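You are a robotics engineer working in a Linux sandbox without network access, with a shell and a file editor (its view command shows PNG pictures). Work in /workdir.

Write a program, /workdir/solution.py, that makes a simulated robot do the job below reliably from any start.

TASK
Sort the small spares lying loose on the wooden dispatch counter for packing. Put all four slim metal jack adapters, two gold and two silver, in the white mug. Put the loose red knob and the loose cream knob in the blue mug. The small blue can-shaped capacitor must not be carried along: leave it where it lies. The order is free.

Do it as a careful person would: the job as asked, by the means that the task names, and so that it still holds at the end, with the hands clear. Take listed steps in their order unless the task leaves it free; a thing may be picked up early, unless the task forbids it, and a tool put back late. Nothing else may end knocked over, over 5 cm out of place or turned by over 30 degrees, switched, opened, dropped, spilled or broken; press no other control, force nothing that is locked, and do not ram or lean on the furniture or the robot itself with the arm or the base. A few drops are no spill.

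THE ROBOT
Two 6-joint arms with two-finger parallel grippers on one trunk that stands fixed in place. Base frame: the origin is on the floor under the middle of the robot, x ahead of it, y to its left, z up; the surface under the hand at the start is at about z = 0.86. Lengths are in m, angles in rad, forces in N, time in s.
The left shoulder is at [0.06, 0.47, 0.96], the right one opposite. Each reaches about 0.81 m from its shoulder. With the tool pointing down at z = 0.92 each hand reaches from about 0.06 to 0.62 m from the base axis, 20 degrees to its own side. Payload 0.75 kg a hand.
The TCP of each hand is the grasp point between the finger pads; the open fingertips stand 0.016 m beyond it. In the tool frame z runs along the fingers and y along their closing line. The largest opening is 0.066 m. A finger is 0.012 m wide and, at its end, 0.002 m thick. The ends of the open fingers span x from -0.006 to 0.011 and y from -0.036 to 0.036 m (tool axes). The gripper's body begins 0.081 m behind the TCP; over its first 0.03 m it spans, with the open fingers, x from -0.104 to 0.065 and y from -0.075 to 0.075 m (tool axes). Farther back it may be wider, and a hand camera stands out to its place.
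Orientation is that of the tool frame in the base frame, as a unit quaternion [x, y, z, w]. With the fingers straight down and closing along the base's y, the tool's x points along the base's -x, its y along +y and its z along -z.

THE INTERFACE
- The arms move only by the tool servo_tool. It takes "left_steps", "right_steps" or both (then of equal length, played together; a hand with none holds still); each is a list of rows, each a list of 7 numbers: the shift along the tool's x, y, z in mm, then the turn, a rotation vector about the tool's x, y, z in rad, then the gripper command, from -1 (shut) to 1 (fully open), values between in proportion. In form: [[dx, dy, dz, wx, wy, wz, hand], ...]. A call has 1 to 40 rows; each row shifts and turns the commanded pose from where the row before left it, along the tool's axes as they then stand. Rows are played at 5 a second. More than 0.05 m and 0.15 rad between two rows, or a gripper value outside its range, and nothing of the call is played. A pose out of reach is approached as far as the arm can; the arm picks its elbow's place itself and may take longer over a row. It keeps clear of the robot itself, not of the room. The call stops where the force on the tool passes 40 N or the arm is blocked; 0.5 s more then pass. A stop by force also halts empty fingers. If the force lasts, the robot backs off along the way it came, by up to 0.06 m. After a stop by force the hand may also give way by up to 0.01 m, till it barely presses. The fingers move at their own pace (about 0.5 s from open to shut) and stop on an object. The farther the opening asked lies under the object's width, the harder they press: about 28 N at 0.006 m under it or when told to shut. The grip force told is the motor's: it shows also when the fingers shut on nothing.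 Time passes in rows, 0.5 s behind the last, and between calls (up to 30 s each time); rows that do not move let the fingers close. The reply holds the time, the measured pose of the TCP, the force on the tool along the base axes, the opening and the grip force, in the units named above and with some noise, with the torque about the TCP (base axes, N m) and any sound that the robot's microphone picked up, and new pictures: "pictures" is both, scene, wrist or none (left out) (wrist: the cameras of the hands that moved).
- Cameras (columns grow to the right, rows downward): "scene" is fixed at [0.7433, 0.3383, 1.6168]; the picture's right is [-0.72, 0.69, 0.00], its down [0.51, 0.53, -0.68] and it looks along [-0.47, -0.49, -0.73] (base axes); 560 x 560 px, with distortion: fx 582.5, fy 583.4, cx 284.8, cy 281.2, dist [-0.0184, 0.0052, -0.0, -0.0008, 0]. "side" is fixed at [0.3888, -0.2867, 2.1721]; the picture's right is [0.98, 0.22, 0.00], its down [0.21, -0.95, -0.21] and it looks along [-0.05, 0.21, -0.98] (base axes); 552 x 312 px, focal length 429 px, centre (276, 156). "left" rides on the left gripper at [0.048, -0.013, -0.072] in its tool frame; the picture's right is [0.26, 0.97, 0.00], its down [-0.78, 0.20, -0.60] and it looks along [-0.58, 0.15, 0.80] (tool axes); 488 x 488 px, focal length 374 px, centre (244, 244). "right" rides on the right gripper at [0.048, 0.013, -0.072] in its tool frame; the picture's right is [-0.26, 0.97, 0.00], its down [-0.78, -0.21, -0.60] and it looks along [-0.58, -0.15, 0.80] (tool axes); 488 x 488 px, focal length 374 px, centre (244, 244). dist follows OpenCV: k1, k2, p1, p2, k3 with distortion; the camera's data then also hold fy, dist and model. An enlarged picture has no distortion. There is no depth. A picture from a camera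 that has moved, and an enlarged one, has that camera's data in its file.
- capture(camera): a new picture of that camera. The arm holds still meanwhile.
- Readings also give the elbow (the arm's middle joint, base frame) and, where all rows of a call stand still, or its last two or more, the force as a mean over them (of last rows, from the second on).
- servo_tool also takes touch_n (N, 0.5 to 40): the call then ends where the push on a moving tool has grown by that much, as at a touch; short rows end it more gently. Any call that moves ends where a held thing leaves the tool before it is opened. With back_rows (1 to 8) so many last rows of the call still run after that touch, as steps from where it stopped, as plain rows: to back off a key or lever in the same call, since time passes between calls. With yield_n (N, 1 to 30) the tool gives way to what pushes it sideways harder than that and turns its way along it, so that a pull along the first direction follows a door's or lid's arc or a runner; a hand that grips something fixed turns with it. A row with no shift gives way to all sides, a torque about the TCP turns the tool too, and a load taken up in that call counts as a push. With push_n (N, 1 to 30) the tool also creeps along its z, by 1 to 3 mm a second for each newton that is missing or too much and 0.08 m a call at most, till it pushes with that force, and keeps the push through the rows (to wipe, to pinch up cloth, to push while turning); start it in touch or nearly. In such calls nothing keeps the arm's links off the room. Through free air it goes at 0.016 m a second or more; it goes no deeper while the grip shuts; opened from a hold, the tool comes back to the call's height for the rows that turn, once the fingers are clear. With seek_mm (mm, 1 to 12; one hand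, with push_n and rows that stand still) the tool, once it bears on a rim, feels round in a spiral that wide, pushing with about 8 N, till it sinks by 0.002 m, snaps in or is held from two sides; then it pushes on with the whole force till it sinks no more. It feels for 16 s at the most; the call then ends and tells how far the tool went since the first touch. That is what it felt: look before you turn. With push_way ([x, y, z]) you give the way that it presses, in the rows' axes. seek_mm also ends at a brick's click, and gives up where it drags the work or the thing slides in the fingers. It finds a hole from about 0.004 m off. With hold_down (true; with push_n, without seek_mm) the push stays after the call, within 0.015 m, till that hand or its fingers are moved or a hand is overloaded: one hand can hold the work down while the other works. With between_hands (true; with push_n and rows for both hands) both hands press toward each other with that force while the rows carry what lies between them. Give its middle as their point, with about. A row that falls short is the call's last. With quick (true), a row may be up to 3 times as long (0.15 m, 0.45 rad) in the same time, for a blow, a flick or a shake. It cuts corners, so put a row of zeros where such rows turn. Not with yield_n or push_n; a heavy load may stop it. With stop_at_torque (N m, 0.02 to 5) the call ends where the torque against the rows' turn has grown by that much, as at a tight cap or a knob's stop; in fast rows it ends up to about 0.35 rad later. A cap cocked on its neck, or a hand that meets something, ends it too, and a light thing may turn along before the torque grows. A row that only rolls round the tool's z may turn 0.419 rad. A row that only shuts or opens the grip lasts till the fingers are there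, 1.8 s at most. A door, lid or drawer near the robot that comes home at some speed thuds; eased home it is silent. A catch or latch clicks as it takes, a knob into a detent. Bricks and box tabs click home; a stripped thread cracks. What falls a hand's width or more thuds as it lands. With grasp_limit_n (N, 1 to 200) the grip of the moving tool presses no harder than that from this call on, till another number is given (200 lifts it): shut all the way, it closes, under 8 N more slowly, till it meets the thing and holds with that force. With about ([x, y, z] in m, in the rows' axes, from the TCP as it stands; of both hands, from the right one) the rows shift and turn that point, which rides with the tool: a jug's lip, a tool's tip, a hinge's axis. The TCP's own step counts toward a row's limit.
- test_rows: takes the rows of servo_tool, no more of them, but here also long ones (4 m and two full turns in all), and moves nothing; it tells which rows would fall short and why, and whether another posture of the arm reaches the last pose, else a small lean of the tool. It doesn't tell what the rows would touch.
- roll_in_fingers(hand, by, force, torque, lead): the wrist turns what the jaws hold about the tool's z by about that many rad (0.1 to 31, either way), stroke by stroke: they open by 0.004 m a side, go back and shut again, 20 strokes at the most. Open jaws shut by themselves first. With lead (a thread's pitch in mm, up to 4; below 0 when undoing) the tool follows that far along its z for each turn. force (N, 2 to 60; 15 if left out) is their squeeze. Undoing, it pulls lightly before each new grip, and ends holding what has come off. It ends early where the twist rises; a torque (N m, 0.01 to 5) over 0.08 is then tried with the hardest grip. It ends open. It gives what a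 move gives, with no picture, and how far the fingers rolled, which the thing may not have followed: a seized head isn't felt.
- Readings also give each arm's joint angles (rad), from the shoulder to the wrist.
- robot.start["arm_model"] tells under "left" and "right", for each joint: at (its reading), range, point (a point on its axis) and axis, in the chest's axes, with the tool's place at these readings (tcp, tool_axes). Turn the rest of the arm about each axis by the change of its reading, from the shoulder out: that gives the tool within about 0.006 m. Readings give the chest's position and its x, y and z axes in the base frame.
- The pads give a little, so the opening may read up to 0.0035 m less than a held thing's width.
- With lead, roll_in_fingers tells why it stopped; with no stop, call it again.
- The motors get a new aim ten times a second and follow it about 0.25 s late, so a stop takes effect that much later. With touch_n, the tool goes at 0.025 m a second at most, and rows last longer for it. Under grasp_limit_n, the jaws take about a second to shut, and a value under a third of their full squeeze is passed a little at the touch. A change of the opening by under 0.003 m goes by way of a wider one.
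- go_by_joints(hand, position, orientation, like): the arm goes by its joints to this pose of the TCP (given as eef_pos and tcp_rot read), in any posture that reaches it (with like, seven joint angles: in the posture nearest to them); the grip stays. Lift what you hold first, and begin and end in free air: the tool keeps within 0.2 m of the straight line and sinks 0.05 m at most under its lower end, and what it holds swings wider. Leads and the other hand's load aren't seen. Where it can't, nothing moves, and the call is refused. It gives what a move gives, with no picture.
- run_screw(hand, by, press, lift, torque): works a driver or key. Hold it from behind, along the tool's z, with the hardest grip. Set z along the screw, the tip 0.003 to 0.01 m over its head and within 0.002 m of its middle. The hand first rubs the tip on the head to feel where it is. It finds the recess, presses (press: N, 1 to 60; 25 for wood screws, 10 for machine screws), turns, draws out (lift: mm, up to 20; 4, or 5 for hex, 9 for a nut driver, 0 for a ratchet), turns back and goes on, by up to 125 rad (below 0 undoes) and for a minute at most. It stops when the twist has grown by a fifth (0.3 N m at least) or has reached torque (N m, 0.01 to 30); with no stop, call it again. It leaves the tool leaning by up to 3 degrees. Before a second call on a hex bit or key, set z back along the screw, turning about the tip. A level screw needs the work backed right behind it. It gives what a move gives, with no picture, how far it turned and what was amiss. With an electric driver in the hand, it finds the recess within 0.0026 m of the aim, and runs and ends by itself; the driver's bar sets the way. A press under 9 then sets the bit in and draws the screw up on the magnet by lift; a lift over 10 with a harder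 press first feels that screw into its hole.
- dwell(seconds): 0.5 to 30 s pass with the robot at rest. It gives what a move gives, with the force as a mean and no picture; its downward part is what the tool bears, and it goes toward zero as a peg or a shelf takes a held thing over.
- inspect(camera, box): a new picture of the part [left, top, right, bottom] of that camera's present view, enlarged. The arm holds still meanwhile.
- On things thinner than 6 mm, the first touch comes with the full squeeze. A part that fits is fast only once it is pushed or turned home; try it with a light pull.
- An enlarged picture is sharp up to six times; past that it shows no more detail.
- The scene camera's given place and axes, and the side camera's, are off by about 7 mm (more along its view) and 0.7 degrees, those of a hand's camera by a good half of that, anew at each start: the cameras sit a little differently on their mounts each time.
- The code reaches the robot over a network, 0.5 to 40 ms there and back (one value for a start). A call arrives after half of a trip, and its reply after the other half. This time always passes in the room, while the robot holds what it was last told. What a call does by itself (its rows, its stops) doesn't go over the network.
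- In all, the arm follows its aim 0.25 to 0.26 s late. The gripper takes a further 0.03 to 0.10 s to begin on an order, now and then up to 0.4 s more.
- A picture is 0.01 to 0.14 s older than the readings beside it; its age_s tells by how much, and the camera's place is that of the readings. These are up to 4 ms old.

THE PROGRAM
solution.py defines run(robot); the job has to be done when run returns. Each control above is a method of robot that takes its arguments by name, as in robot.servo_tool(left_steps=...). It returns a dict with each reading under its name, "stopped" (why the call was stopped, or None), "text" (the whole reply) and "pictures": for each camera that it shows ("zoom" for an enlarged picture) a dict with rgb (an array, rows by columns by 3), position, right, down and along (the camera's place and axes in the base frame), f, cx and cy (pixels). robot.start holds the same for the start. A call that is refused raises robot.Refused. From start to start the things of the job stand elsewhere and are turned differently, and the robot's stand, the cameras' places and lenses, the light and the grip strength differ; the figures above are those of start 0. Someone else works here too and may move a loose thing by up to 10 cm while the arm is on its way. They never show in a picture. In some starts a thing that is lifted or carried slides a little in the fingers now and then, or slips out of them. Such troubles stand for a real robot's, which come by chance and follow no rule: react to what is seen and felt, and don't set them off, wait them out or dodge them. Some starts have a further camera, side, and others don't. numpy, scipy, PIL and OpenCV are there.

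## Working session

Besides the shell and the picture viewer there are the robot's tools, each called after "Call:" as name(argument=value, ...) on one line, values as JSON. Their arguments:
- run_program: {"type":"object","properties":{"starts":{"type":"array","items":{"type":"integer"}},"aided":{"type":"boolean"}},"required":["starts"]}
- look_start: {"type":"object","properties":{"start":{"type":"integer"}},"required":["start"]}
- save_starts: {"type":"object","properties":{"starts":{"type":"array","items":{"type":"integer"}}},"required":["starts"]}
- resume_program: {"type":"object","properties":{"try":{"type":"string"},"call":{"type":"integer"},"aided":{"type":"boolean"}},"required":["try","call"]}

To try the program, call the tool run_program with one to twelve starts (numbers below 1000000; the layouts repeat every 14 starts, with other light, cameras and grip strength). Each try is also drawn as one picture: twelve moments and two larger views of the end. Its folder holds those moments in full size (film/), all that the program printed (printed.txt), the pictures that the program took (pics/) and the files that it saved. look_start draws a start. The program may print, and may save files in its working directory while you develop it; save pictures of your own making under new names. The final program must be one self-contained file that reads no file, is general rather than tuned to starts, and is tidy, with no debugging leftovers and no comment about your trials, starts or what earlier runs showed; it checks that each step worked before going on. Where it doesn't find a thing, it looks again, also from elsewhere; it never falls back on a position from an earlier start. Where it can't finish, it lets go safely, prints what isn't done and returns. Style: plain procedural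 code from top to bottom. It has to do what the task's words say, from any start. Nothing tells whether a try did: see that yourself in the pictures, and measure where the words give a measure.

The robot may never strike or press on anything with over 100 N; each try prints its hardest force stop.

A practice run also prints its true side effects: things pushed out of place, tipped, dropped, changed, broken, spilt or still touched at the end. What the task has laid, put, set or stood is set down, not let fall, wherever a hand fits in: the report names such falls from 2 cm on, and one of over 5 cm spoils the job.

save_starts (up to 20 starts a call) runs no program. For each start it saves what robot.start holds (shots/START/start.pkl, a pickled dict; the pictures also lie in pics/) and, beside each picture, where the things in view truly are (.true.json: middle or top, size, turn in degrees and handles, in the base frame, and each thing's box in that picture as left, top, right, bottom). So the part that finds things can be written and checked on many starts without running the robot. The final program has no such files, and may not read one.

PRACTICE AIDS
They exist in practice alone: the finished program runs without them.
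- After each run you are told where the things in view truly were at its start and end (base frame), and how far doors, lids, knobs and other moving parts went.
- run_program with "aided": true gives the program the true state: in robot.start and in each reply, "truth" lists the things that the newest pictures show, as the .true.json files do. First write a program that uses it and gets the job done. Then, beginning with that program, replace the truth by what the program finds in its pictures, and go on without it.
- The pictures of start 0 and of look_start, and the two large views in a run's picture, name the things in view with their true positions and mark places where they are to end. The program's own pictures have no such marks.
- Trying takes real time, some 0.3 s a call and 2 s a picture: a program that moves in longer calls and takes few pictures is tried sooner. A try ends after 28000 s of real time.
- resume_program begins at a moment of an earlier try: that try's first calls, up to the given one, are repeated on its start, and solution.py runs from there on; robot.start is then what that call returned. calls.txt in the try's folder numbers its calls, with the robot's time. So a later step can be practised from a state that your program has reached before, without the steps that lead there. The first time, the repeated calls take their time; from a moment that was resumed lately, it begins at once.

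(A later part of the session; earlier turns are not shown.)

```bash
cd /workdir; cat src/00_head.py src/10_geom.py src/20_view.py src/30_calib.py src/40_find.py
```

```text
"""Sorts the jack adapters into the white mug and the two knobs into the blue mug."""
import cv2
import numpy as np
from scipy import ndimage, optimize, spatial, stats
from scipy.spatial.transform import Rotation

COUNTER_Z = 0.86
AREA_LOW = np.array([0.26, -0.52])      # the part of the counter that is searched
AREA_HIGH = np.array([0.74, 0.40])
CELL = 0.001                            # of the maps made of it
STENCIL = CELL * np.dstack([*np.mgrid[-50:51, -50:51], np.zeros((101, 101))])
MUG_RADIUS = 0.039
MUG_HEIGHT = 0.095
MUG_WALL = 0.0045
SAFE_Z = COUNTER_Z + MUG_HEIGHT + 0.04  # hand and load travel above this

SPARES = {"gold adapter": 2, "silver adapter": 2, "red knob": 1, "cream knob": 1}
MAX_SURVEYS = 20
MAX_IDLE_SURVEYS = 5                    # in a row, with no spare put away

# Each kind's mug; the fingers' gap before, in and after the grip; the grip point's and the fingertips' heights.
KINDS = {"adapter": {"mug": "white", "gap": 0.026, "held": (0.008, 0.02), "loose": 0.022, "grip": 0.0062, "tips": 0.001},
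         "knob": {"mug": "blue", "gap": 0.038, "held": (0.01, 0.03), "loose": 0.032, "grip": 0.01, "tips": 0.0045}}

UP = np.array([0.0, 0.0, 1.0])
FINGERS_DOWN = np.diag([-1.0, 1.0, -1.0])
JOINTS = [0, 1, 3, 4, 5, 6]             # the third joint reading is a dummy
HAND_LENGTH = 0.2                       # from the wrist to the TCP
REACH = 0.585                           # from the shoulder to the wrist, with the elbow still bent
TIP = 0.016                             # from the TCP to the fingertips
GRIP = np.array([0.003, 0.0, 0.011])    # where a small thing sits between the fingertips
MAX_ROLL = 2.75
MAX_COST = 45                           # dearer plans would run into something
HOVER = 0.022                           # the last part of the way down, which is taken in small steps
FRICTION = 7.0                          # the joints' friction reads as this upward force on a freely sinking hand
WIDE_OPEN = 0.066
NO_LOAD = np.zeros((0, 3))

# The fingers' rail, the camera, its bracket and the motor: ranges along the tool's x, y and z.
HAND_BLOCKS = [((-0.025, 0.026), (-0.08, 0.08), (-0.1, -0.067)), ((0.035, 0.069), (-0.032, 0.032), (-0.1, -0.066)),
               ((-0.12, -0.04), (-0.028, 0.028), (-0.13, -0.091)), ((-0.04, 0.04), (-0.039, 0.039), (-0.2, -0.1))]

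# How far the joints, an arm's foot and its camera's place and axes may be from what the robot tells.
ERROR_SPREAD = np.repeat([0.035, 0.007, 0.004, 0.006], [6, 3, 3, 3])

# Where the left hand looks from, mirrored for the right one: x, y, z, tilt and roll in degrees.
LOOKOUTS = np.array([(0.31, 0.38, 1.09, 5, -55), (0.51, 0.44, 1.11, 8, -100), (0.53, 0.22, 1.14, 30, -145),
                     (0.54, 0.07, 1.11, 45, -130), (0.33, 0.12, 1.11, 5, 10), (0.38, 0.03, 1.16, 40, 135),
                     (0.42, 0.08, 1.05, 5, 115)])


# ---------------------------------------------------------------- geometry

def rot(vector):
    return cv2.Rodrigues(np.asarray(vector, float))[0]


def rotvec(matrix):
    return Rotation.from_matrix(matrix).as_rotvec()


def norm(vectors):
    return np.linalg.norm(vectors, axis=-1)


def unit(vectors):
    return vectors / norm(vectors)[..., None]


def heading(angle):
    """Level unit vectors at these angles."""
    return np.stack([np.cos(angle), np.sin(angle), np.zeros_like(angle)], axis=-1)


def make_arm(start, name):
    """The arm's chain in the base frame, its hand's state and its calibration (none yet)."""
    model = start["arm_model"][name]
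    chest, origin = np.array(start["chest axes"]), np.array(start["chest position"])
    points = np.array(model["point"])[JOINTS] @ chest + origin
    return {"name": name, "side": np.sign(points[0, 1]), "shoulder": points[1], "points": points,
            "axes": unit(np.array(model["axis"])[JOINTS] @ chest),
            "rest": np.array(model["at"])[JOINTS], "limits": np.array(model["range"])[JOINTS].T,
            "tcp": model["tcp"] @ chest + origin, "frame": rot(rotvec((model["tool_axes"] @ chest).T)),
            "gap": WIDE_OPEN, "load": NO_LOAD, "error": 0 * ERROR_SPREAD}


def read_pose(reply, arm):
    return np.array(reply[arm["name"] + "_eef_pos"]), Rotation.from_quat(reply[arm["name"] + "_tcp_rot"]).as_matrix()


def read_joints(reply, arm):
    return np.array(reply[arm["name"] + "_joint angles"])[JOINTS]


def forward(arm, joints):
    """The tool's place and axes at these joint angles, and its Jacobian."""
    turn, shift, axes, points = np.eye(3), np.zeros(3), [], []
    for axis, point, angle in zip(arm["axes"], arm["points"], joints - arm["rest"]):
        axes.append(turn @ axis)
        points.append(turn @ point + shift)
        turn = turn @ rot(axis * angle)
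        shift = points[-1] - turn @ point
    place = turn @ arm["tcp"] + shift
    return place, turn @ arm["frame"], np.hstack([np.cross(axes, place - points), axes]).T


def inverse(arm, place, frame, joints):
    """The joint angles near the given ones that bring the tool to this pose."""
    for _ in range(30):
        now_place, now_frame, jacobian = forward(arm, joints)
        miss = np.r_[place - now_place, rotvec(frame @ now_frame.T)]
        if norm(miss) < 1e-5:
            break
        step = np.linalg.solve(jacobian.T @ jacobian + 1e-5 * np.eye(6), jacobian.T @ miss)
        joints = joints + step * min(1.0, 0.5 / norm(step))
    return joints


def true_pose(arm, place, frame, joints):
    """Where something on the hand truly is when it is read at this pose."""
    read_place, read_frame, _ = forward(arm, joints)
    real_place, real_frame, _ = forward(arm, joints + arm["error"][:6])
    turn = real_frame @ read_frame.T
    return real_place + arm["error"][6:9] + turn @ (place - read_place), turn @ frame


def hand_pose(reply, arm):
    return true_pose(arm, *read_pose(reply, arm), read_joints(reply, arm))


def bearing(arm, place):
    """The turn about the vertical from straight ahead to this place, seen from the shoulder."""
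    offset = place - arm["shoulder"]
    return rot(UP * np.arctan2(offset[1], offset[0]))


def hand_frame(arm, place, lean, roll):
    """Tool axes from a lean (outward, sideways) and a roll, both relative to the arm's plane."""
    return bearing(arm, place) @ rot([lean[1], -lean[0], 0]) @ rot(UP * roll) @ FINGERS_DOWN


def lean_and_roll(arm, place, frames):
    """The inverse of hand_frame."""
    local = bearing(arm, place).T @ frames @ FINGERS_DOWN
    lean = -local[..., :2, 2] / np.sinc(np.arccos(np.minimum(local[..., 2:, 2], 1.0)) / np.pi)
    return lean, np.arctan2(local[..., 1, 0] - local[..., 0, 1], local[..., 0, 0] + local[..., 1, 1])


def stretch(arm, place, frame):
    return norm(place - HAND_LENGTH * frame[..., 2] - arm["shoulder"])


def within_reach(arm, place, frame):
    """These tool axes, leant outward as far as the arm needs to reach the place."""
    step = rot(-0.004 * bearing(arm, place)[:, 1])
    for _ in range(350):
        if stretch(arm, place, frame) <= REACH:
            break
        frame = step @ frame
    return frame


def finger_points(gap):
    """Points along the edges of each finger, in the tool's axes."""
    z = np.linspace(TIP, -0.07, 18)
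    half_width = np.interp(-z, [-TIP, 0.05], [0.005, 0.028])
    thickness = np.interp(-z, [-TIP, 0.033, 0.055], [0.002, 0.024, 0.026])
    middle = np.interp(-z, [-TIP, 0.05], [GRIP[0], 0])
    finger = np.vstack([np.column_stack([middle + edge * half_width, gap / 2 + outer * thickness, z])
                        for edge in (-1, 1) for outer in (0, 1)])
    return finger, finger * [1, -1, 1]


def hand_points(gap):
    """Points all over the hand, in the tool's axes."""
    blocks = [np.stack(np.meshgrid(*(np.linspace(low, high, int((high - low) / 0.02) + 2) for low, high in block)), axis=-1)
              for block in HAND_BLOCKS]
    return np.vstack([*finger_points(gap), *(block.reshape(-1, 3) for block in blocks)])


def mug_points(mug):
    """The corners of a mug's body and of its handle."""
    rim = mug["place"] + MUG_RADIUS * heading(np.arange(0, 2 * np.pi, 0.2))
    handle = [mug["place"] + out * mug["handle"] - down * UP + aside * np.cross(UP, mug["handle"]) for aside in (-0.008, 0.008)
              for out, down in ((0.039, 0.01), (0.062, 0.013), (0.078, 0.034), (0.078, 0.056), (0.062, 0.078), (0.039, 0.082))]
    return np.vstack([rim, rim - MUG_HEIGHT * UP]), np.array(handle)


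def spare_points(spare):
    """The corners of a spare's outline."""
    if spare["kind"] == "knob":
        return spare["place"] + 0.014 * heading(np.arange(8) * np.pi / 4)
    return np.array([spare["place"] + along * spare["way"] + side * radius * np.cross(UP, spare["way"])
                     for along, radius in ((-0.0145, 0.0062), (0.0435, 0.0032)) for side in (-1, 1)])


# ---------------------------------------------------------------- pictures

def project(view, points):
    rays = (points - view["place"]) @ (view["frame"] @ view["lens"].T)
    return rays[..., :2] / np.maximum(rays[..., 2:], 1e-3)


def unproject(view, pixels):
    """The points of the counter that these pixels show."""
    to_ray = view["frame"] @ np.linalg.inv(view["lens"])
    rays = pixels @ to_ray[:, :2].T + to_ray[:, 2]
    return view["place"] + rays * (COUNTER_Z - view["place"][2]) / rays[..., 2:]


def level_grid(height, low=AREA_LOW, high=AREA_HIGH, step=CELL):
    """Points at this height over the counter, x by y."""
    xs, ys = (np.arange(low[axis], high[axis] - step / 2, step) for axis in (0, 1))
    return np.stack(np.broadcast_arrays(xs[:, None], ys, COUNTER_Z + height), axis=-1)


def sample(view, layer, grid):
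    """What a layer of the view holds where the grid's points appear in it."""
    return cv2.remap(layer.astype(np.float32), project(view, grid).astype(np.float32), None, cv2.INTER_LINEAR)


def blur(values, weights, width):
    weights = weights.astype(np.float32)
    return cv2.GaussianBlur(values * weights, (0, 0), width) / (cv2.GaussianBlur(weights, (0, 0), width) + 1e-3)


def outline(view, points):
    """The pixels that a convex solid with these corners covers."""
    covered = np.zeros(view["rgb"].shape[:2], np.uint8)
    points = points[(points - view["place"]) @ view["frame"][:, 2] > 0.01]
    if len(points):
        cv2.fillConvexPoly(covered, cv2.convexHull(project(view, points).astype(np.int32)), 1)
    return cv2.dilate(covered, np.ones((9, 9), np.uint8)) > 0


def colours(view):
    """The redness, yellowness and brightness of each pixel."""
    red, green, blue = cv2.split(np.log(cv2.GaussianBlur(view["rgb"].astype(np.float32), (0, 0), 0.8) + 4))
    return np.dstack([red - green, green - blue, green])


def make_view(arm, reply):
    """The hand camera's picture in this reply, with the camera's pose and lens."""
    picture = reply["pictures"][arm["name"]]
    frame = rot(rotvec(np.column_stack([picture["right"], picture["down"], picture["along"]])))
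    lens = np.array([[picture["f"], 0, picture["cx"] - 0.5], [0, picture["f"], picture["cy"] - 0.5], [0, 0, 1]])
    view = {"arm": arm, "reply": reply, "joints": read_joints(reply, arm), "rgb": np.asarray(picture["rgb"]),
            "read": (np.array(picture["position"]), frame), "lens": lens}
    correct_view(view)
    return view


def correct_view(view):
    """Puts the view's camera where the calibration says that it was."""
    (place, frame), mount = view["read"], view["arm"]["error"][9:]
    view["place"], view["frame"] = true_pose(view["arm"], place + frame @ mount[:3], frame @ rot(mount[3:]), view["joints"])


def wood_colour(views):
    """How the counter looks to the camera that took these views."""
    grid = level_grid(0, step=0.004)
    samples = np.concatenate([sample(view, colours(view), grid).reshape(-1, 3) for view in views])
    wood = np.array([0.37, 0.5, 4.4])
    for spread in ([0.2, 0.3, 1.0], [0.1, 0.2, 0.8], [0.07, 0.15, 0.7]):
        wood = np.median(samples[(abs(samples - wood) < spread).all(axis=1)], axis=0)
    return wood


def add_layers(view):
    """Adds the colours relative to the wood nearby, how unlike wood they are, and where the hand hides nothing."""
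    arm = view["arm"]
    place, frame = hand_pose(view["reply"], arm)
    solids = [*finger_points(view["reply"][arm["name"] + "_finger_gap"]), arm["load"]]
    view["clear"] = ~np.any([outline(view, place + solid @ frame.T) for solid in solids], axis=0)
    tints = colours(view) - arm["wood"]
    wood = (abs(tints) < [0.12, 0.3, 0.9]).all(axis=-1) & view["clear"]
    red, yellow, bright = (layer - cv2.resize(blur(layer[::4, ::4], wood[::4, ::4], 10), wood.shape[::-1])
                           for layer in cv2.split(tints))
    unlike = norm(np.dstack([(red - 0.2 * yellow) / 0.055, yellow / 0.12, np.maximum(bright / 0.3, -bright / 0.6)]))
    view["layers"] = np.dstack([red, yellow, bright, np.clip(unlike - 1, 0, 1)]).astype(np.float16)


def top_view(views, grid, mugs=()):
    """The mean of the views' layers at the grid's points, and where any view sees them past hands and mugs."""
    total, weights = 0, 1e-6
    for view in views:
        clear = view["clear"].copy()
        for mug in mugs:
            for solid in mug_points(mug):
                clear &= ~outline(view, solid)
        weight = (sample(view, clear, grid) > 0.99) * (view["place"][2] - grid[..., 2]) / norm(grid - view["place"]) ** 2
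        total, weights = total + weight[..., None] * sample(view, view["layers"], grid), weights + weight
    return *cv2.split((total / weights[..., None]).astype(np.float32)), weights > 0.5


# ---------------------------------------------------------------- calibration

def add_grain(view):
    """Finds marks in the wood's grain, described as they look from straight above."""
    middle = unproject(view, view["lens"][:2, 2])[:2]
    grid = level_grid(0, np.maximum(AREA_LOW, middle - 0.25), np.minimum(AREA_HIGH, middle + 0.25))
    _, _, bright, unlike, seen = top_view([view], grid)
    steep = norm(grid - view["place"]) < 2 * (view["place"][2] - COUNTER_Z)
    wood = ndimage.binary_erosion(seen & steep & (unlike < 0.9), iterations=3)
    grain = np.clip(128 + 1200 * wood * (blur(bright, wood, 0.8) - blur(bright, wood, 5)), 0, 255).astype(np.uint8)
    sift = cv2.SIFT_create(nfeatures=1500, contrastThreshold=0.015, edgeThreshold=12)
    marks = sift.detect(grain, ndimage.binary_erosion(wood, iterations=3).astype(np.uint8))
    upright = {mark.pt: cv2.KeyPoint(*mark.pt, max(mark.size, 4), 0) for mark in marks}
    marks, view["looks"] = sift.compute(grain, list(upright.values()))
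    view["spots"] = grid[0, 0, :2] + CELL * np.array([mark.pt[::-1] for mark in marks]).reshape(-1, 2)
    view["marks"] = project(view, np.insert(view["spots"], 2, COUNTER_Z, axis=1))


def match_grain(first, second):
    """The pixels at which two views show the same marks, or None."""
    if min(len(first["spots"]), len(second["spots"])) < 12:
        return None
    near = (spatial.distance.cdist(first["spots"], second["spots"]) < 0.09).astype(np.uint8)
    pairs = np.array([(two[0].queryIdx, two[0].trainIdx)
                      for two in cv2.BFMatcher().knnMatch(first["looks"], second["looks"], 2, near)
                      if len(two) == 2 and two[0].distance < 0.8 * two[1].distance])
    if len(pairs) < 12:
        return None
    warp, fits = cv2.estimateAffine2D(first["spots"][pairs[:, 0]] / CELL, second["spots"][pairs[:, 1]] / CELL,
                                      ransacReprojThreshold=2.5)
    if warp is None or fits.sum() < 12 or abs(warp[:, :2] - np.eye(2)).max() > 0.3:
        return None
    pairs = pairs[fits[:, 0] > 0][::int(fits.sum()) // 60 + 1]
    return first, first["marks"][pairs[:, 0]], second, second["marks"][pairs[:, 1]]


def calibrate(arms, views):
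    """Finds the errors of the joints, the arms' feet and the cameras' mounts. Tells whether the views agree then."""
    for arm in arms:
        arm["wood"] = wood_colour([view for view in views if view["arm"] is arm])
    for view in views:
        add_layers(view)
        add_grain(view)
    links = [match_grain(first, second) for index, first in enumerate(views) for second in views[:index]]
    links = [link for link in links if link]
    if len(links) < 2 * len(views):
        return False

    def misses(guess):
        for arm, error in zip(arms, guess.reshape(2, -1)):
            arm["error"] = error * ERROR_SPREAD
        for view in views:
            correct_view(view)
        pixels = np.concatenate([project(second, unproject(first, here)) - there for first, here, second, there in links])
        return np.r_[guess, (pixels / (1 + norm(pixels)[:, None] ** 2) ** 0.25).ravel()]

    fit = optimize.least_squares(misses, np.zeros(2 * len(ERROR_SPREAD)), method="lm", ftol=1e-4, x_scale=1.0)
    return np.median(abs(misses(fit.x))) < 0.7


# ---------------------------------------------------------------- finding things

def disc(radius):
    return cv2.getStructuringElement(cv2.MORPH_ELLIPSE, (2 * round(radius / CELL) + 1,) * 2)


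def correlate(layer, kernel):
    return cv2.filter2D(layer.astype(np.float32), -1, kernel.astype(np.float32), borderType=cv2.BORDER_CONSTANT)


def peak(scores):
    return np.unravel_index(np.argmax(scores), scores.shape)


def rim_scores(views, grid):
    """How well a mug's bright rim, or its inner half, fits about each of the grid's points, from -1 to 1."""
    _, _, bright, _, seen = top_view(views, grid)
    ridge = seen * np.clip((bright - blur(bright, seen, 3)) / 0.1, -1, 1)
    rings = [abs(norm(STENCIL) - MUG_RADIUS + share * MUG_WALL) < 0.0008 for share in (0.5, 0.8)]
    return np.max([correlate(ridge, ring) / np.maximum(correlate(seen, ring), 0.35 * ring.sum()) for ring in rings], 0)


def handle_way(views, place):
    """The direction in which the handle of the mug at this place stands out."""
    ways = heading(np.radians(np.arange(0, 360, 3)))
    arc = np.linspace(-1.0, 1.0, 9)[:, None]
    bows = place + ways[:, None] * (MUG_RADIUS + 0.031 * np.cos(arc)) + UP * (0.028 * np.sin(arc) - 0.045)
    pale = np.maximum(-top_view(views, bows, [{"place": place, "handle": 0 * UP}])[0], 0).mean(axis=1)
    return ways[np.argmax(pale - 0.4 * (np.roll(pale, 6) + np.roll(pale, -6)))]


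def find_mugs(views):
    """The mugs by colour, each with the middle of its rim and its handle's direction."""
    grid = level_grid(MUG_HEIGHT)
    scores, mugs = rim_scores(views, grid), {}
    while scores.max() > 0.65 and len(mugs) < 2:
        place = grid[peak(scores)]
        red = top_view(views, level_grid(0.01, place - 0.02, place + 0.02))[0].mean()
        mugs.setdefault("blue" if red < -0.3 else "white", {"place": place, "handle": handle_way(views, place)})
        scores[norm(grid - place) < 1.8 * MUG_RADIUS] = 0
    return mugs


def footprint(kind, way):
    """The cells that a knob, or an adapter with its pin pointing this way, covers about its grip point."""
    if kind == "knob":
        return norm(STENCIL) < 0.0135
    along, across = STENCIL @ way, abs(STENCIL @ np.cross(UP, way))
    return (abs(along) < 0.0145) & (across < 0.0062) | (along > 0) & (along < 0.0435) & (across < 0.0032)


def spare_name(kind, red, yellow, bright):
    """Which spare has this shape and these colours. The blue capacitor and wooden things are none."""
    if np.mean(red + yellow < -1.0) > 0.25:
        return None
    red, yellow, bright = np.median([red, yellow, bright], axis=1)
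    if kind == "knob":
        return "red knob" if red > 0.45 else "cream knob" if -0.25 < red < -0.04 and bright > 0 else None
    return "gold adapter" if yellow > 0.18 + max(red, 0) / 2 else "silver adapter" if -0.3 < red < -0.06 else None


def find_spares(views, mugs, least, low=AREA_LOW, high=AREA_HIGH):
    """The spares in this part of the counter whose outline fits by at least this share, the clearest first."""
    grid = level_grid(0.006, low, high)
    *colours, unlike, seen = top_view(views, grid, mugs.values())
    framed = np.pad(np.where(seen, unlike, 1), 40, constant_values=1)
    small = seen * cv2.morphologyEx(framed, cv2.MORPH_TOPHAT, disc(0.019))[40:-40, 40:-40]
    shapes = [("knob", heading(0.0))] + [("adapter", way) for way in heading(np.radians(np.arange(0, 360, 5)))]
    scores, best = np.zeros_like(small), np.zeros(small.shape, int)
    for index, shape in enumerate(shapes):
        inside = footprint(*shape)
        around = abs(CELL * ndimage.distance_transform_edt(~inside) - 0.0055) < 0.0025
        score = correlate(small, inside / inside.sum() - around / around.sum())
        best[score > scores] = index
        scores = np.maximum(scores, score)
    scores *= cv2.dilate(cv2.erode((seen & (unlike < 0.25)).astype(np.uint8), disc(0.008)), disc(0.04))
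    spares = []
    while scores.max() > least:
        cell = peak(scores)
        kind, way = shapes[best[cell]]
        cells = (cell + STENCIL[footprint(kind, way)][:, :2] / CELL).T
        name = spare_name(kind, *(ndimage.map_coordinates(layer, cells, order=0) for layer in colours))
        if name:
            place = np.r_[grid[cell][:2], COUNTER_Z + KINDS[kind]["grip"]]
            spares.append({"name": name, "kind": kind, "place": place, "way": way, "score": scores[cell]})
        for along in (0, 0.02 * (kind == "adapter")):
            scores[norm(grid - grid[cell] - along * way) < 0.026] = 0
    return spares


def map_counter(views, mugs, spares):
    """How tall the things on the counter are, mugs and spares aside, and how far each cell is from the front edge."""
    grid = level_grid(0.006)
    red, yellow, _, unlike, seen = top_view(views, grid, mugs.values())
    taken = ~seen | (cv2.GaussianBlur(unlike, (0, 0), 2) > np.where(red > 0.02, 0.2, 0.5))
    bare = ndimage.binary_opening(~taken, iterations=6)
    slope, front = stats.siegelslopes(*grid[bare.argmax(axis=0), np.arange(bare.shape[1])][bare.any(axis=0)][::5, :2].T)
    inland = grid[..., 0] - front - slope * grid[..., 1]
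    taken &= (inland > 0.004) & ~cover([spare_points(spare) for spare in spares], 0.005)
    taken = ndimage.binary_fill_holes(cv2.morphologyEx(taken.astype(np.uint8), cv2.MORPH_OPEN, disc(0.007)))
    labels, count = ndimage.label(taken)
    blobs = np.arange(count + 1)
    standing = taken & (ndimage.sum(taken, labels, blobs)[labels] * CELL ** 2 > 0.001)
    wooden = (ndimage.mean(seen & (abs(red - 0.12) < 0.12) & (abs(yellow - 0.1) < 0.15), labels, blobs) > 0.5)[labels]
    heights = np.where(taken & wooden, 0.08, 0.025 * taken)
    for height in (0.03, 0.045, 0.06):
        grid = level_grid(height)
        for view in views:
            standing &= sample(view, view["clear"] & (view["layers"][..., 3] == 0), grid) < 0.99
        heights[standing & ~wooden] = height + 0.015
    return heights, inland


def cover(solids, margin=0.0):
    """The cells of the counter's map under convex solids with these corners."""
    covered = np.zeros(np.round((AREA_HIGH - AREA_LOW) / CELL).astype(int), np.uint8)
    for points in solids:
        cv2.fillConvexPoly(covered, cv2.convexHull(np.round((points[:, :2] - AREA_LOW) / CELL)[:, ::-1].astype(np.int32)), 1)
    return cv2.dilate(covered, disc(margin)) > 0
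```

```bash
cd /workdir; cat src/45_plan.py src/50_move.py src/55_check.py src/60_job.py
```

```text
# ---------------------------------------------------------------- planning

def obstacle_tops(job, spare):
    """The height of everything on the counter but this spare. What lies beyond the farthest thing is off limits."""
    grid = level_grid(0)
    tops = np.maximum(job["heights"], 0.02 * cover([spare_points(other) for other in job["spares"] if other is not spare], 0.002))
    for mug in job["mugs"].values():
        apart = norm((grid - mug["place"])[..., :2])
        tops[cover(mug_points(mug)[1:])] = MUG_HEIGHT - 0.01
        tops[apart < MUG_RADIUS] = MUG_HEIGHT
        tops[apart < MUG_RADIUS - MUG_WALL] = 0.03
    tops[grid[..., 0] > max(thing["place"][0] for thing in [spare, *job["mugs"].values()]) + 0.075] = 0.4
    return (COUNTER_Z + tops).astype(np.float32)


def placed(points, places, frames):
    """Points on the hand in the base frame, for many poses."""
    return places[:, None] + points @ frames.transpose(0, 2, 1)


def look_up(layer, points):
    cells = np.clip(np.round((points[..., :2] - AREA_LOW) / CELL).astype(int), 0, np.array(layer.shape) - 1)
    return layer[cells[..., 0], cells[..., 1]]


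def overlap(tops, points, places, frames, margin):
    """How far each pose would have to rise to stay this far beside what is taller, the upper parts also over it."""
    grown, depth = cv2.dilate(tops, disc(margin)), -np.inf
    for part in np.array_split(points, 20):
        solid = placed(part, places, frames)
        rise = look_up(grown, solid) - solid[..., 2] + margin * np.clip(-part[:, 2] / 0.06, 0, 1)
        depth = np.maximum(depth, rise.max(axis=1))
    return depth


def crowding(tops, points, places, frames):
    """The cost of coming near to things, for many poses."""
    cost = 0
    for margin, weight in ((0.001, 10), (0.005, 2), (0.012, 0.5)):
        depth = overlap(tops, points, places, frames, margin)
        cost = cost + weight * (np.clip(depth / 0.004, 0, 1) + np.clip(depth / 0.02, 0, 4))
    return cost


def combinations(*choices):
    return [values.ravel() for values in np.meshgrid(*choices)]


def plan_grasp(job, arm, spare, tops):
    """The cost of the best grasp of the spare with this arm, and its pose."""
    kind, is_knob = KINDS[spare["kind"]], spare["kind"] == "knob"
    turn, skew, lean, pitch = combinations(range(0, 360, 20) if is_knob else (0, 180), 0 if is_knob else range(-30, 31, 10),
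                                           range(-28, 29, 4), range(-52, 53, 4))
    yaw = np.degrees(np.arctan2(spare["way"][1], spare["way"][0])) + turn + skew
    frames = Rotation.from_euler("ZXY", np.column_stack([yaw, lean, pitch]), degrees=True).as_matrix() @ FINGERS_DOWN
    places = spare["place"] - frames @ GRIP
    sunk = COUNTER_Z + kind["tips"] - places[:, 2] - (frames[:, 2] @ np.vstack(finger_points(kind["gap"])).T).min(axis=1)
    places += frames[:, :, 2] * (np.maximum(sunk, 0) / frames[:, 2, 2])[:, None]
    costs = (skew / 15) ** 2 + (lean / 10) ** 2 + (pitch / 30) ** 2
    for place, frame in job["failed grasps"]:
        costs += 4 * (norm(places - place) < 0.03) * (frames[:, :, 1] @ frame[:, 1] > 0.8)
    tilts, rolls = lean_and_roll(arm, spare["place"], frames)
    fit = (stretch(arm, places + HOVER * UP, frames) < REACH) & (abs(rolls) < MAX_ROLL) & (tilts[:, 0] > -0.35)
    if not fit.any():
        return np.inf, None
    places, frames = places[fit], frames[fit]
    costs = (costs + 0.05 * rolls ** 2)[fit] + crowding(tops, hand_points(kind["gap"]), places, frames)
    return costs.min(), (places[np.argmin(costs)], frames[np.argmin(costs)])


def plan_release(arm, load, gap, mug, tops):
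    """The cost of the best pose that holds this load deep in the mug with room to open to this gap, and the pose."""
    tilt, aside, roll, short = combinations(range(0, 61, 5), (-20, -10, 0, 10, 20), range(-150, 151, 25), (-0.006, 0, 0.006, 0.014))
    frames = np.array([hand_frame(arm, mug["place"], angles[:2], angles[2]) for angles in np.radians([tilt, aside, roll]).T])
    places = mug["place"] - short[:, None] * bearing(arm, mug["place"])[:, 0] - frames @ load.mean(axis=0)
    hand = hand_points(gap)
    height = overlap(tops, np.vstack([hand, load]), places, frames, 0.004) + 0.003
    places += height[:, None] * UP
    spread = norm((placed(load, places, frames) - mug["place"])[..., :2]).max(axis=1)
    hanging = np.maximum(-(frames[:, 2] @ hand.T).min(axis=1) - TIP, 0)
    costs = (height / 0.01 + (tilt / 45) ** 2 + (aside / 20) ** 2 + (frames[:, 2, 1] / 0.3) ** 2 + hanging / 0.02
             + (np.maximum(spread - 0.022, 0) / 0.006) ** 2)
    costs[(height > 0.008) | (stretch(arm, places + 2 * HOVER * UP, frames) > REACH)] = np.inf
    return costs.min(), (places[np.argmin(costs)], frames[np.argmin(costs)])


def plan_set_down(job, arm, grasp, tops):
    """A pose that puts the load on a bare part of the counter, where both hands reach it."""
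    places = level_grid(grasp[0][2] - COUNTER_Z, step=0.015).reshape(-1, 3)
    frames = np.array([bearing(arm, place) for place in places]) @ bearing(arm, grasp[0]).T @ grasp[1]
    room = CELL * ndimage.distance_transform_edt((tops < COUNTER_Z + 0.005) & (job["inland"] > 0))
    room = look_up(room, placed(arm["load"], places, frames)).min(axis=1)
    far = np.max([norm(places - either["shoulder"]) for either in job["arms"]], axis=0)
    costs = 20 * far - 150 * np.minimum(room, 0.04) + crowding(tops, hand_points(0.04), places, frames)
    costs[stretch(arm, places + HOVER * UP, frames) > REACH] = np.inf
    return places[np.argmin(costs)], frames[np.argmin(costs)]


def plan_move(job, spare, tops):
    """The best arm for the spare, its grasp and its pose in the mug, or None where there is no safe way.

    The pose in the mug is None where the spare is better passed on to the other hand.
    """
    kind, options = KINDS[spare["kind"]], []
    for arm, other in (job["arms"], job["arms"][::-1]):
        cost, grasp = plan_grasp(job, arm, spare, tops)
        if cost < MAX_COST:
            task = (spare_points(spare) - grasp[0]) @ grasp[1], kind["loose"], job["mugs"][kind["mug"]], tops
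            own_cost, release = plan_release(arm, *task)
            options += [(cost + own_cost, arm, grasp, release), (cost + plan_release(other, *task)[0] + 4, arm, grasp, None)]
    options = [option for option in options if option[0] < MAX_COST]
    return min(options, key=lambda option: option[0])[1:] if options else None


# ---------------------------------------------------------------- moving

def follow(job, arm, poses, speed=0.2, rest=0):
    """Takes the hand from where it is through these true poses. Tells whether nothing stopped it."""
    grip = float(np.clip(2 * arm["gap"] / WIDE_OPEN - 1, -1, 1))
    (place, frame), joints, rows = read_pose(job["reply"], arm), read_joints(job["reply"], arm), []
    for true_place, true_frame in poses:
        joints = inverse(arm, true_place - arm["error"][6:9], true_frame, joints)
        goal, goal_frame, _ = forward(arm, joints - arm["error"][:6])
        turn = rotvec(frame.T @ goal_frame)
        count = int(max(norm(goal - place) / (speed / 5), norm(turn) / 0.148)) + 1
        for _ in range(count):
            rows.append([*(1000 * (goal - place) @ frame / count).tolist(), *(turn / count).tolist(), grip])
            frame = frame @ rot(turn / count)
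        place = goal
    rows += [[0, 0, 0, 0, 0, 0, grip]] * rest
    for first in range(0, len(rows), 40):
        job["reply"] = job["robot"].servo_tool(**{arm["name"] + "_steps": rows[first:first + 40]})
        if job["reply"]["stopped"]:
            return False
    return True


def set_gap(job, arm, gap):
    arm["gap"] = gap
    follow(job, arm, [], rest=4)


def read_gap(job, arm):
    return job["reply"][arm["name"] + "_finger_gap"]


def take_view(job, arm):
    view = make_view(arm, {**job["reply"], **job["robot"].capture(camera=arm["name"])})
    if "wood" in arm:
        add_layers(view)
    return view


def line(arm, start, goal):
    """Poses along a straight line, all in reach, that roll the way round which the wrist allows."""
    (lean0, roll0), (lean1, roll1) = lean_and_roll(arm, *start), lean_and_roll(arm, *goal)
    swing = rotvec(bearing(arm, start[0]).T @ bearing(arm, goal[0]))[2]
    count = int(max(norm(goal[0] - start[0]) / 0.03, norm([roll1 - roll0 + swing, *(lean1 - lean0)]) / 0.125)) + 1
    poses = []
    for share in np.arange(1, count + 1) / count:
        place = start[0] + share * (goal[0] - start[0])
        frame = hand_frame(arm, place, lean0 + share * (lean1 - lean0), roll0 + share * (roll1 - roll0))
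        poses.append((place, within_reach(arm, place, frame)))
    return poses


def above(arm, place, frame):
    """The pose over this one at which the hand and its load pass over everything on the counter."""
    points = np.vstack([hand_points(arm["gap"]), arm["load"]])
    for _ in range(3):
        place = np.r_[place[:2], max(place[2], SAFE_Z - (points @ frame[2]).min())]
        frame = within_reach(arm, place, frame)
    return place, frame


def lift(job, arm):
    """Raises the hand straight up to the travelling height. Tells whether it got there."""
    for _ in range(4):
        pose = hand_pose(job["reply"], arm)
        top = above(arm, *pose)
        if top[0][2] - pose[0][2] < 0.012:
            return True
        follow(job, arm, line(arm, pose, (top[0] + 0.012 * UP, top[1])), speed=0.1)
    return False


def travel(job, arm, place, frame, around=None):
    """Goes over the things on the counter to, or to above, this pose. It passes in front of the place `around`."""
    if not lift(job, arm):
        return False
    poses = line(arm, hand_pose(job["reply"], arm), above(arm, place, frame))
    if around is not None:
        for point, _ in poses[:-1]:
            if abs(point[1] - around[1]) < 0.085:
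                point[0] = min(point[0], around[0] - np.sqrt(0.085 ** 2 - (point[1] - around[1]) ** 2))
    return follow(job, arm, [above(arm, *pose) for pose in poses], rest=1)


def lower(job, arm, place, frame, height):
    """Comes straight down to this height over the pose."""
    top = above(arm, place, frame)
    way = line(arm, hand_pose(job["reply"], arm), top) + line(arm, top, (place + height * UP, frame))
    return follow(job, arm, way, speed=0.1)


def settle(job, arm, place, tolerance):
    """Takes the last of the way down in small steps, to the place or to a touch. Tells how far off it ends.

    The wrist takes up what is amiss sideways, so that shoulder and elbow keep moving one way against their friction.
    """
    now, frame = hand_pose(job["reply"], arm)
    friction = FRICTION
    for _ in range(10):
        aside, over = norm((place - now)[:2]), now[2] - place[2]
        if aside < 0.002 and abs(over) < tolerance:
            break
        step = np.r_[(place - now)[:2], -min(over, 0.001 + 0.75 * over, 0.02 if aside < 0.003 else 0.002)]
        swing = step - UP * (step @ frame[:, 2]) / frame[2, 2]
        aim = now + step, rot(np.cross(frame[:, 2], swing) / HAND_LENGTH) @ frame
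        if not follow(job, arm, [aim], speed=0.05):
            return np.inf
        now, frame = hand_pose(job["reply"], arm)
        force = job["reply"][arm["name"] + "_force"][2]
        if now[2] - aim[0][2] < 0.2 * abs(step[2]):
            friction = max(friction, force)
        elif force > friction + (2.5 if now[2] - place[2] < 0.004 else 8):
            follow(job, arm, [(now + 0.005 * UP, frame)], speed=0.05)
            break
    return norm(place - now)


def park(job, arm):
    place = np.array([0.27, 0.5 * arm["side"], 1.04])
    if norm((hand_pose(job["reply"], arm)[0] - place)[:2]) > 0.05:
        travel(job, arm, place, hand_frame(arm, place, (0, 0), 0))


def make_room(job, arm):
    for other in job["arms"]:
        if other is not arm:
            park(job, other)


# ---------------------------------------------------------------- looking and checking

def on_map(job, name):
    return sum(spare["name"] == name for spare in job["spares"])


def survey(job, number):
    """Looks over the counter, from other places each time, and maps it. Tells whether both mugs were found."""
    views, angle = [], 2.4 * number
    shift = min(number, 1) * np.array([-0.015, 0.04 * np.cos(angle), 0, 0, 12 * np.sin(angle)])
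    for arm in job["arms"]:
        make_room(job, arm)
        arm["gap"] = WIDE_OPEN
        for x, y, z, tilt, roll in LOOKOUTS + shift:
            place = np.array([x, y * arm["side"], z])
            travel(job, arm, place, hand_frame(arm, place, (np.radians(tilt), 0), np.radians(roll) * arm["side"]))
            views.append(take_view(job, arm))
    job["calibrated"] = job["calibrated"] or calibrate(job["arms"], views)
    job["mugs"] = find_mugs(views) if job["calibrated"] else {}
    if len(job["mugs"]) < 2:
        return False
    job["spares"] = []
    for spare in find_spares(views, job["mugs"], 0.45):
        missing = job["to do"][spare["name"]] > on_map(job, spare["name"])
        if spare["score"] > 0.57 or missing and job["idle"]:
            job["spares"].append(spare)
    job["heights"], job["inland"] = map_counter(views, job["mugs"], job["spares"])
    return True


def still_there(job, arm, place, cells):
    """Whether the hand's camera shows more than bare wood in these cells about the place."""
    *_, unlike, seen = top_view([take_view(job, arm)], place + STENCIL)
    return unlike[cells & seen].sum() >= 0.35 * (cells & seen).sum()


def holds(job, arm, thinnest=0.002, thickest=0.04):
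    return arm["gap"] == 0 and thinnest < read_gap(job, arm) < thickest


def check_mug(view, mug):
    """How far this view shows the mug's rim from where it was found. None where it isn't there."""
    grid = level_grid(MUG_HEIGHT, mug["place"] - 0.06, mug["place"] + 0.06)
    scores = rim_scores([view], grid) * (norm(grid - mug["place"]) < 0.008)
    return grid[peak(scores)] - mug["place"] if scores.max() > 0.4 else None


def look_into(job, arm, mug):
    """The colours of the mug's floor, seen from above. None where the mug isn't there."""
    arm["gap"] = WIDE_OPEN
    travel(job, arm, mug["place"], hand_frame(arm, mug["place"], (0.55, -0.3 * arm["side"]), 2.6 * arm["side"]))
    view = take_view(job, arm)
    shift = check_mug(view, mug)
    if shift is None:
        return None
    floor = mug["place"] + shift + STENCIL - (MUG_HEIGHT - 0.017) * UP
    return cv2.GaussianBlur(sample(view, colours(view), floor), (0, 0), 2.5)


def changed_share(before, after):
    """The share of a mug's floor that differs between two looks."""
    change = (after - before)[norm(STENCIL) < 0.028]
    return np.mean(norm((change - np.median(change, axis=0)) / [0.08, 0.1, 0.3]) > 1)


# ---------------------------------------------------------------- the job

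def let_go(job, arm, gap):
    set_gap(job, arm, gap)
    arm["load"] = NO_LOAD
    lift(job, arm)


def pick_up(job, arm, spare, grasp):
    """Grips the spare and lifts it. Tells whether the hand has it."""
    arm["gap"] = gap = KINDS[spare["kind"]]["gap"]
    body = footprint(spare["kind"], spare["way"]) & (norm(STENCIL) < 0.014)
    if (travel(job, arm, *grasp) and lower(job, arm, *grasp, HOVER) and still_there(job, arm, spare["place"], body)
            and settle(job, arm, grasp[0], 0.0012) < 0.0045):
        set_gap(job, arm, 0)
    if holds(job, arm, *KINDS[spare["kind"]]["held"]):
        place, frame = hand_pose(job["reply"], arm)
        arm["load"] = (spare_points(spare) - place) @ frame
        lift(job, arm)
        if holds(job, arm):
            return True
    job["failed grasps"].append(grasp)
    let_go(job, arm, gap)
    return False


def put_in(job, arm, spare, mug, release):
    """Lowers the spare into the mug and opens the fingers there. Tells whether it was in them until then."""
    place, frame = release
    wrong = next(other for other in job["mugs"].values() if other is not mug)
    if not travel(job, arm, mug["place"] - frame @ [0.005, 0, 0.095], frame, around=wrong["place"]):
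        return False
    shift = check_mug(take_view(job, arm), mug)
    inside = (shift is not None and holds(job, arm) and lower(job, arm, place + shift, frame, 2 * HOVER)
              and still_there(job, arm, mug["place"] + shift, norm(STENCIL) < 0.032)
              and settle(job, arm, place + shift, 0.003) < 0.008 and holds(job, arm))
    if inside:
        let_go(job, arm, KINDS[spare["kind"]]["loose"])
    return inside


def set_down(job, arm, spare, grasp, tops):
    """Lays the spare where both hands reach it, or else back. Tells whether it was in the fingers until then."""
    for place, frame in (plan_set_down(job, arm, grasp, tops), grasp):
        down = (holds(job, arm) and travel(job, arm, place, frame) and lower(job, arm, place, frame, HOVER)
                and settle(job, arm, place, 0.0012) < 0.015 and holds(job, arm))
        if down:
            turn = frame @ grasp[1].T
            spare.update(place=place + turn @ (spare["place"] - grasp[0]), way=turn @ spare["way"])
            break
    let_go(job, arm, KINDS[spare["kind"]]["gap"])
    return down


def sort_spare(job, spare):
    """Brings one spare to its mug, or to the other hand. Tells whether all went as the map of the counter says."""
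    mug, tops = job["mugs"][KINDS[spare["kind"]]["mug"]], obstacle_tops(job, spare)
    plan = plan_move(job, spare, tops)
    if plan is None:
        return True
    arm, grasp, release = plan
    make_room(job, arm)
    if release is None:
        return pick_up(job, arm, spare, grasp) and set_down(job, arm, spare, grasp, tops)
    if mug.get("seen by") is not arm:
        mug["seen by"], mug["floor"] = arm, look_into(job, arm, mug)
    if mug["floor"] is None or not pick_up(job, arm, spare, grasp):
        return False
    released = put_in(job, arm, spare, mug, release)
    if holds(job, arm):
        set_down(job, arm, spare, grasp, tops)
        return False
    arm["load"] = NO_LOAD
    lift(job, arm)
    before, mug["floor"] = mug["floor"], look_into(job, arm, mug)
    if mug["floor"] is None or changed_share(before, mug["floor"]) < (0.04 if released else 0.2):
        return False
    job["to do"][spare["name"]] = max(job["to do"][spare["name"]] - 1, 0)
    job["spares"] = [other for other in job["spares"] if other is not spare]
    job["idle"] = 0
    return released


def sort_spares(job):
    """Goes twice through the spares on the map, for those passed on or hemmed in, until the map fails."""
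    for _ in range(2):
        for spare in job["spares"]:
            if not sort_spare(job, spare):
                return


def run(robot):
    """Surveys the counter and sorts what lies there, until all spares are in their mugs and a survey shows no more."""
    job = {"robot": robot, "reply": robot.start, "arms": [make_arm(robot.start, name) for name in ("left", "right")],
           "calibrated": False, "to do": dict(SPARES), "spares": [], "failed grasps": [], "idle": 0}
    for number in range(MAX_SURVEYS):
        mapped = survey(job, number)
        if not job["spares"] and not any(job["to do"].values()):
            break
        job["idle"] += 1
        if mapped:
            sort_spares(job)
        if job["idle"] == MAX_IDLE_SURVEYS:
            break
    for arm in job["arms"]:
        park(job, arm)
    for name, count in job["to do"].items():
        count = max(count, on_map(job, name))
        if count:
            print(f"Not done: {count} x {name} not seen to arrive in its mug.")
```

```bash
cd /workdir; tail -n 62 runs/011_start110/dev.txt | grep -v "  name"; cat tools/replay.py; cat tools/mkjobs.py; cat tools/devwrap.py
```

```text
[503 t=843.9] settle True n=4 err [-0.2  0.2 -0.2]
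[506 t=848.8] pick_up (True, 0.0112)
[512 t=855.6] settle True n=4 err [-0.   0.5 -0.4]
[515 t=860.5] set_down True
[544 t=906.5] find_mugs {'blue': ([554.0, 13.0], 93), 'white': ([568.0, -213.0], -90)}
[544 t=906.5] find_spares silver(437,66,145)0.78
[544 t=906.5] survey (True, 5, None)
[544 t=906.5] plan_move silver(437,66,145)0.78 left grasp [ 0  0 12] release None
[548 t=920.2] still_there True
[551 t=922.8] settle True n=3 err [-0.5  0.3 -0.2]
[554 t=927.8] pick_up (True, 0.0116)
[559 t=933.7] settle True n=3 err [-0.2 -0.2 -0.5]
[562 t=938.6] set_down True
[562 t=938.6] plan_move silver(438,67,145)0.78 left grasp [ 0  0 12] release None
[565 t=942.7] still_there True
[568 t=945.6] settle True n=3 err [0.1 0.1 0.8]
[571 t=950.5] pick_up (True, 0.0115)
[576 t=956.7] settle True n=3 err [-0.3 -0.3 -0.4]
[579 t=961.6] set_down True
[608 t=1007.8] find_mugs {'blue': ([553.0, 13.0], 90), 'white': ([568.0, -213.0], -93)}
[608 t=1007.8] find_spares silver(438,66,145)0.79
[608 t=1007.8] survey (True, 6, None)
[608 t=1007.8] plan_move silver(438,66,145)0.79 left grasp [ 0  0 12] release None
[612 t=1022.0] still_there True
[614 t=1023.8] settle True n=2 err [ 0.4  0.2 -0.1]
[617 t=1028.7] pick_up (True, 0.0114)
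[622 t=1035.0] settle True n=3 err [ 0.2 -0.1 -0.3]
[625 t=1040.0] set_down True
[625 t=1040.0] plan_move silver(438,67,145)0.79 left grasp [ 0  0 12] release None
[628 t=1044.0] still_there True
[631 t=1047.0] settle True n=3 err [ 0.2 -0.1 -0.2]
[634 t=1051.9] pick_up (True, 0.0114)
[640 t=1058.7] settle True n=4 err [ 0.1 -0.   1.4]
[643 t=1063.6] set_down True
[672 t=1110.3] find_mugs {'blue': ([553.0, 13.0], 90), 'white': ([568.0, -213.0], -90)}
[672 t=1110.3] find_spares silver(438,67,145)0.80
[672 t=1110.3] survey (True, 7, None)
[672 t=1110.3] plan_move silver(438,67,145)0.80 left grasp [ 0  0 12] release None
[676 t=1124.6] still_there True
[678 t=1126.2] settle True n=2 err [-0.3  0.3 -0.2]
[681 t=1131.1] pick_up (True, 0.0113)
[687 t=1138.1] settle True n=4 err [0.3 0.6 0.9]
[690 t=1143.0] set_down True
[690 t=1143.0] plan_move silver(438,67,144)0.80 left grasp [ 0  0 12] release None
[693 t=1147.0] still_there True
[697 t=1150.2] settle True n=4 err [-1.1  0.5 -0.8]
[700 t=1155.1] pick_up (True, 0.0116)
[706 t=1161.9] settle True n=4 err [0.1 0.1 0. ]
[709 t=1166.7] set_down True
[710 t=1170.6] END
[710 t=1170.6] real 1988 cpu 75
import pickle, cv2, numpy as np, glob, sys, types
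np.set_printoptions(precision=3,suppress=True,linewidth=200)
def load(d):
    L=pickle.load(open(f'/workdir/runs/{d}/log.pkl','rb'))
    for n,k,r in L:
        for p in r['pictures'].values(): p['rgb']=cv2.imdecode(p['rgb'],1)
    return L
class Done(Exception): pass
class Fake:
    Refused=RuntimeError
    def __init__(s,L): s.L=L; s.start=L[0][2]; s.i=0
    def __getattr__(s,name):
        def call(**k):
            while True:
                s.i+=1
                if s.i>=len(s.L): raise Done()
                if s.L[s.i][0]==name: return s.L[s.i][2]
        return call
def source():
    m=types.ModuleType('sol')
    for f in sorted(glob.glob('/workdir/src/*.py')): exec(compile(open(f).read(),f,'exec'),m.__dict__)
    return m
def arms_of(S,d,L):
    arms={n:S.make_arm(L[0][2],n) for n in ('left','right')}
    for a,(e,w) in zip(arms.values(),pickle.load(open(f'/workdir/runs/{d}/cal.pkl','rb'))): a['error'],a['wood']=e,w
    return arms
def view_at(S,arms,L,c):
    k=c
    while L[k][0]=='capture': k-=1
    v=S.make_view(arms[L[c][1]['camera']],{**L[k][2],**L[c][2]}); S.add_layers(v); return v
def surveys(S,d):
    import re
    L=load(d); arms=arms_of(S,d,L); out=[]
    for l in open(f'/workdir/runs/{d}/dev.txt'):
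        m=re.match(r'\[(\d+) .*\] find_mugs',l)
        if m: out.append([view_at(S,arms,L,c) for c in [c for c in range(int(m[1])+1) if L[c][0]=='capture'][-14:]])
    return out
import sys; sys.path.insert(0,'/workdir/tools')
from replay import *
S=source()
for d in sys.argv[1:]:
    L=load(d)
    job={"robot": Fake(L), "reply": L[0][2], "arms": [S.make_arm(L[0][2], n) for n in ("left", "right")],"calibrated": False, "to do": dict(S.SPARES), "spares": [], "failed grasps": [], "idle": 0}
    S.survey(job,0); del job['robot']; job['reply']={k:v for k,v in job['reply'].items() if k!='pictures'}
    pickle.dump(job,open('/tmp/job_%02d.pkl'%(int(d.split('start')[1])%14),'wb')); print(d,len(job['spares']))


import pickle as _pickle, time as _time, traceback as _tb
_run = run
_OUT = []
def _say(*a):
    _OUT.append('[%d t=%s] ' % (len(_SPY.log) - 1, next(r['time_s'] for _, _, r in _SPY.log[::-1] if 'time_s' in r)) + ' '.join(str(x) for x in a))
class _Spy:
    def __init__(self, robot):
        self._r = robot; self.start = robot.start; self.Refused = robot.Refused
        self.log = [('start', {}, self._pack(robot.start))]
    def _pack(self, r):
        r = dict(r); r['pictures'] = {k: dict(p, rgb=cv2.imencode('.png', np.asarray(p['rgb']))[1]) for k, p in r.get('pictures', {}).items()}
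        return r
    def __getattr__(self, name):
        def call(**k):
            r = getattr(self._r, name)(**k); self.log.append((name, k, self._pack(r)))
            extra = [l for l in r['text'].split('\n') if not l.startswith(('left_', 'right_', 'time_s', 'left joints', 'right joints', 'truth', 'chest', 'taken', 'stops so far')) and 'times; it has' not in l]
            if extra: _say('   TEXT', extra)
            return r
        return call
def _mm(v): return None if v is None else (np.asarray(v) * 1000).round(1)
def _ang(arm, p): return None if p is None else np.degrees(np.hstack(lean_and_roll(arm, *p))).round().astype(int)
def _sp(s): return '%s(%d,%d,%d)%.2f' % (s['name'].split()[0], *(s['place'][:2] * 1000).round(), np.degrees(np.arctan2(s['way'][1], s['way'][0])), s['score'])
def _wrap(name, show):
    if name not in globals(): return
    f = globals()[name]
    def g(*a, **k):
        n = len(_SPY.log); r = f(*a, **k); _say(name, show(r, len(_SPY.log) - n, *a)); return r
    globals()[name] = g
_wrap('find_spares', lambda r, n, *a: ' '.join(_sp(s) for s in r))
_wrap('find_mugs', lambda r, n, *a: {c: (_mm(m['place'][:2]).tolist(), round(np.degrees(np.arctan2(m['handle'][1], m['handle'][0])))) for c, m in r.items()})
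_wrap('calibrate', lambda r, n, arms, v: (r, _pickle.dump([(a['error'], a['wood']) for a in arms], open('cal.pkl', 'wb'))))
_wrap('plan_move', lambda r, n, job, s, t: r and '%s %s grasp %s release %s' % (_sp(s), r[0]['name'], _ang(r[0], r[1]), _ang(r[0], r[2])))
_wrap('settle', lambda r, n, job, arm, p, *a: '%s n=%d err %s' % (r < 0.0045, n, _mm(hand_pose(job['reply'], arm)[0] - p)))
_wrap('pick_up', lambda r, n, job, arm, *a: (r, read_gap(job, arm)))
for _n in ('put_in', 'still_there', 'set_down'): _wrap(_n, lambda r, n, *a: r)
def _chg(a, b):
    if a is None or b is None: return None
    c = (b - a)[norm(STENCIL) < 0.028]; e = norm((c - np.median(c, axis=0)) / [0.08, 0.1, 0.3]); _FLOORS.append((len(_SPY.log), a, b))
    return round(np.mean(e > 1), 3), round(np.percentile(e, 95), 2)
_FLOORS = []; _JOB = []
_wrap('changed_share', lambda r, n, a, b: _chg(a, b))
_wrap('survey', lambda r, n, job, k: (r, k, _JOB.append(job)))
def _revisit():
    job = _JOB[0]
    for m in job['mugs'].values():
        if 'seen by' in m:
            make_room(job, m['seen by']); _say('nochange', _chg(m['floor'], look_into(job, m['seen by'], m)))
    for arm in job['arms']: park(job, arm)
_rim = rim_scores; _RIM = []
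def rim_scores(views, grid):
    r = _rim(views, grid); _RIM.append(float(r.max())); return r
_wrap('check_mug', lambda r, n, *a: (_mm(r), round(_RIM[-1], 2)))
_name = spare_name
def spare_name(kind, red, yellow, bright):
    r = _name(kind, red, yellow, bright); _say('  name', r, kind, 'blue %.2f' % np.mean(red + yellow < -1.0), np.median([red, yellow, bright], axis=1).round(2)); return r
_match = match_grain; _LINKS = []
def match_grain(a, b):
    r = _match(a, b)
    if r: _LINKS.append(r)
    return r
_wrap('calibrate', lambda r, n, *a: 'links %d marks %d miss %.2f' % (len(_LINKS), sum(len(l[1]) for l in _LINKS), np.median(abs(np.concatenate([project(s, unproject(f, h)) - t for f, h, s, t in _LINKS]))) if _LINKS else -1))
def run(robot):
    global _SPY
    np.set_printoptions(precision=4, suppress=True, linewidth=200, legacy='1.25')
    _SPY = _Spy(robot); t = _time.time()
    try:
        _run(_SPY); _say('END')
    except Exception:
        print(_tb.format_exc()); raise
    finally:
        _pickle.dump(_SPY.log, open('log.pkl', 'wb'))
        _pickle.dump(_FLOORS, open('floors.pkl', 'wb'))
        _say('real', round(_time.time() - t), 'cpu', round(_time.process_time()))
        open('dev.txt', 'w').write('\n'.join(_OUT) + '\n')
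```

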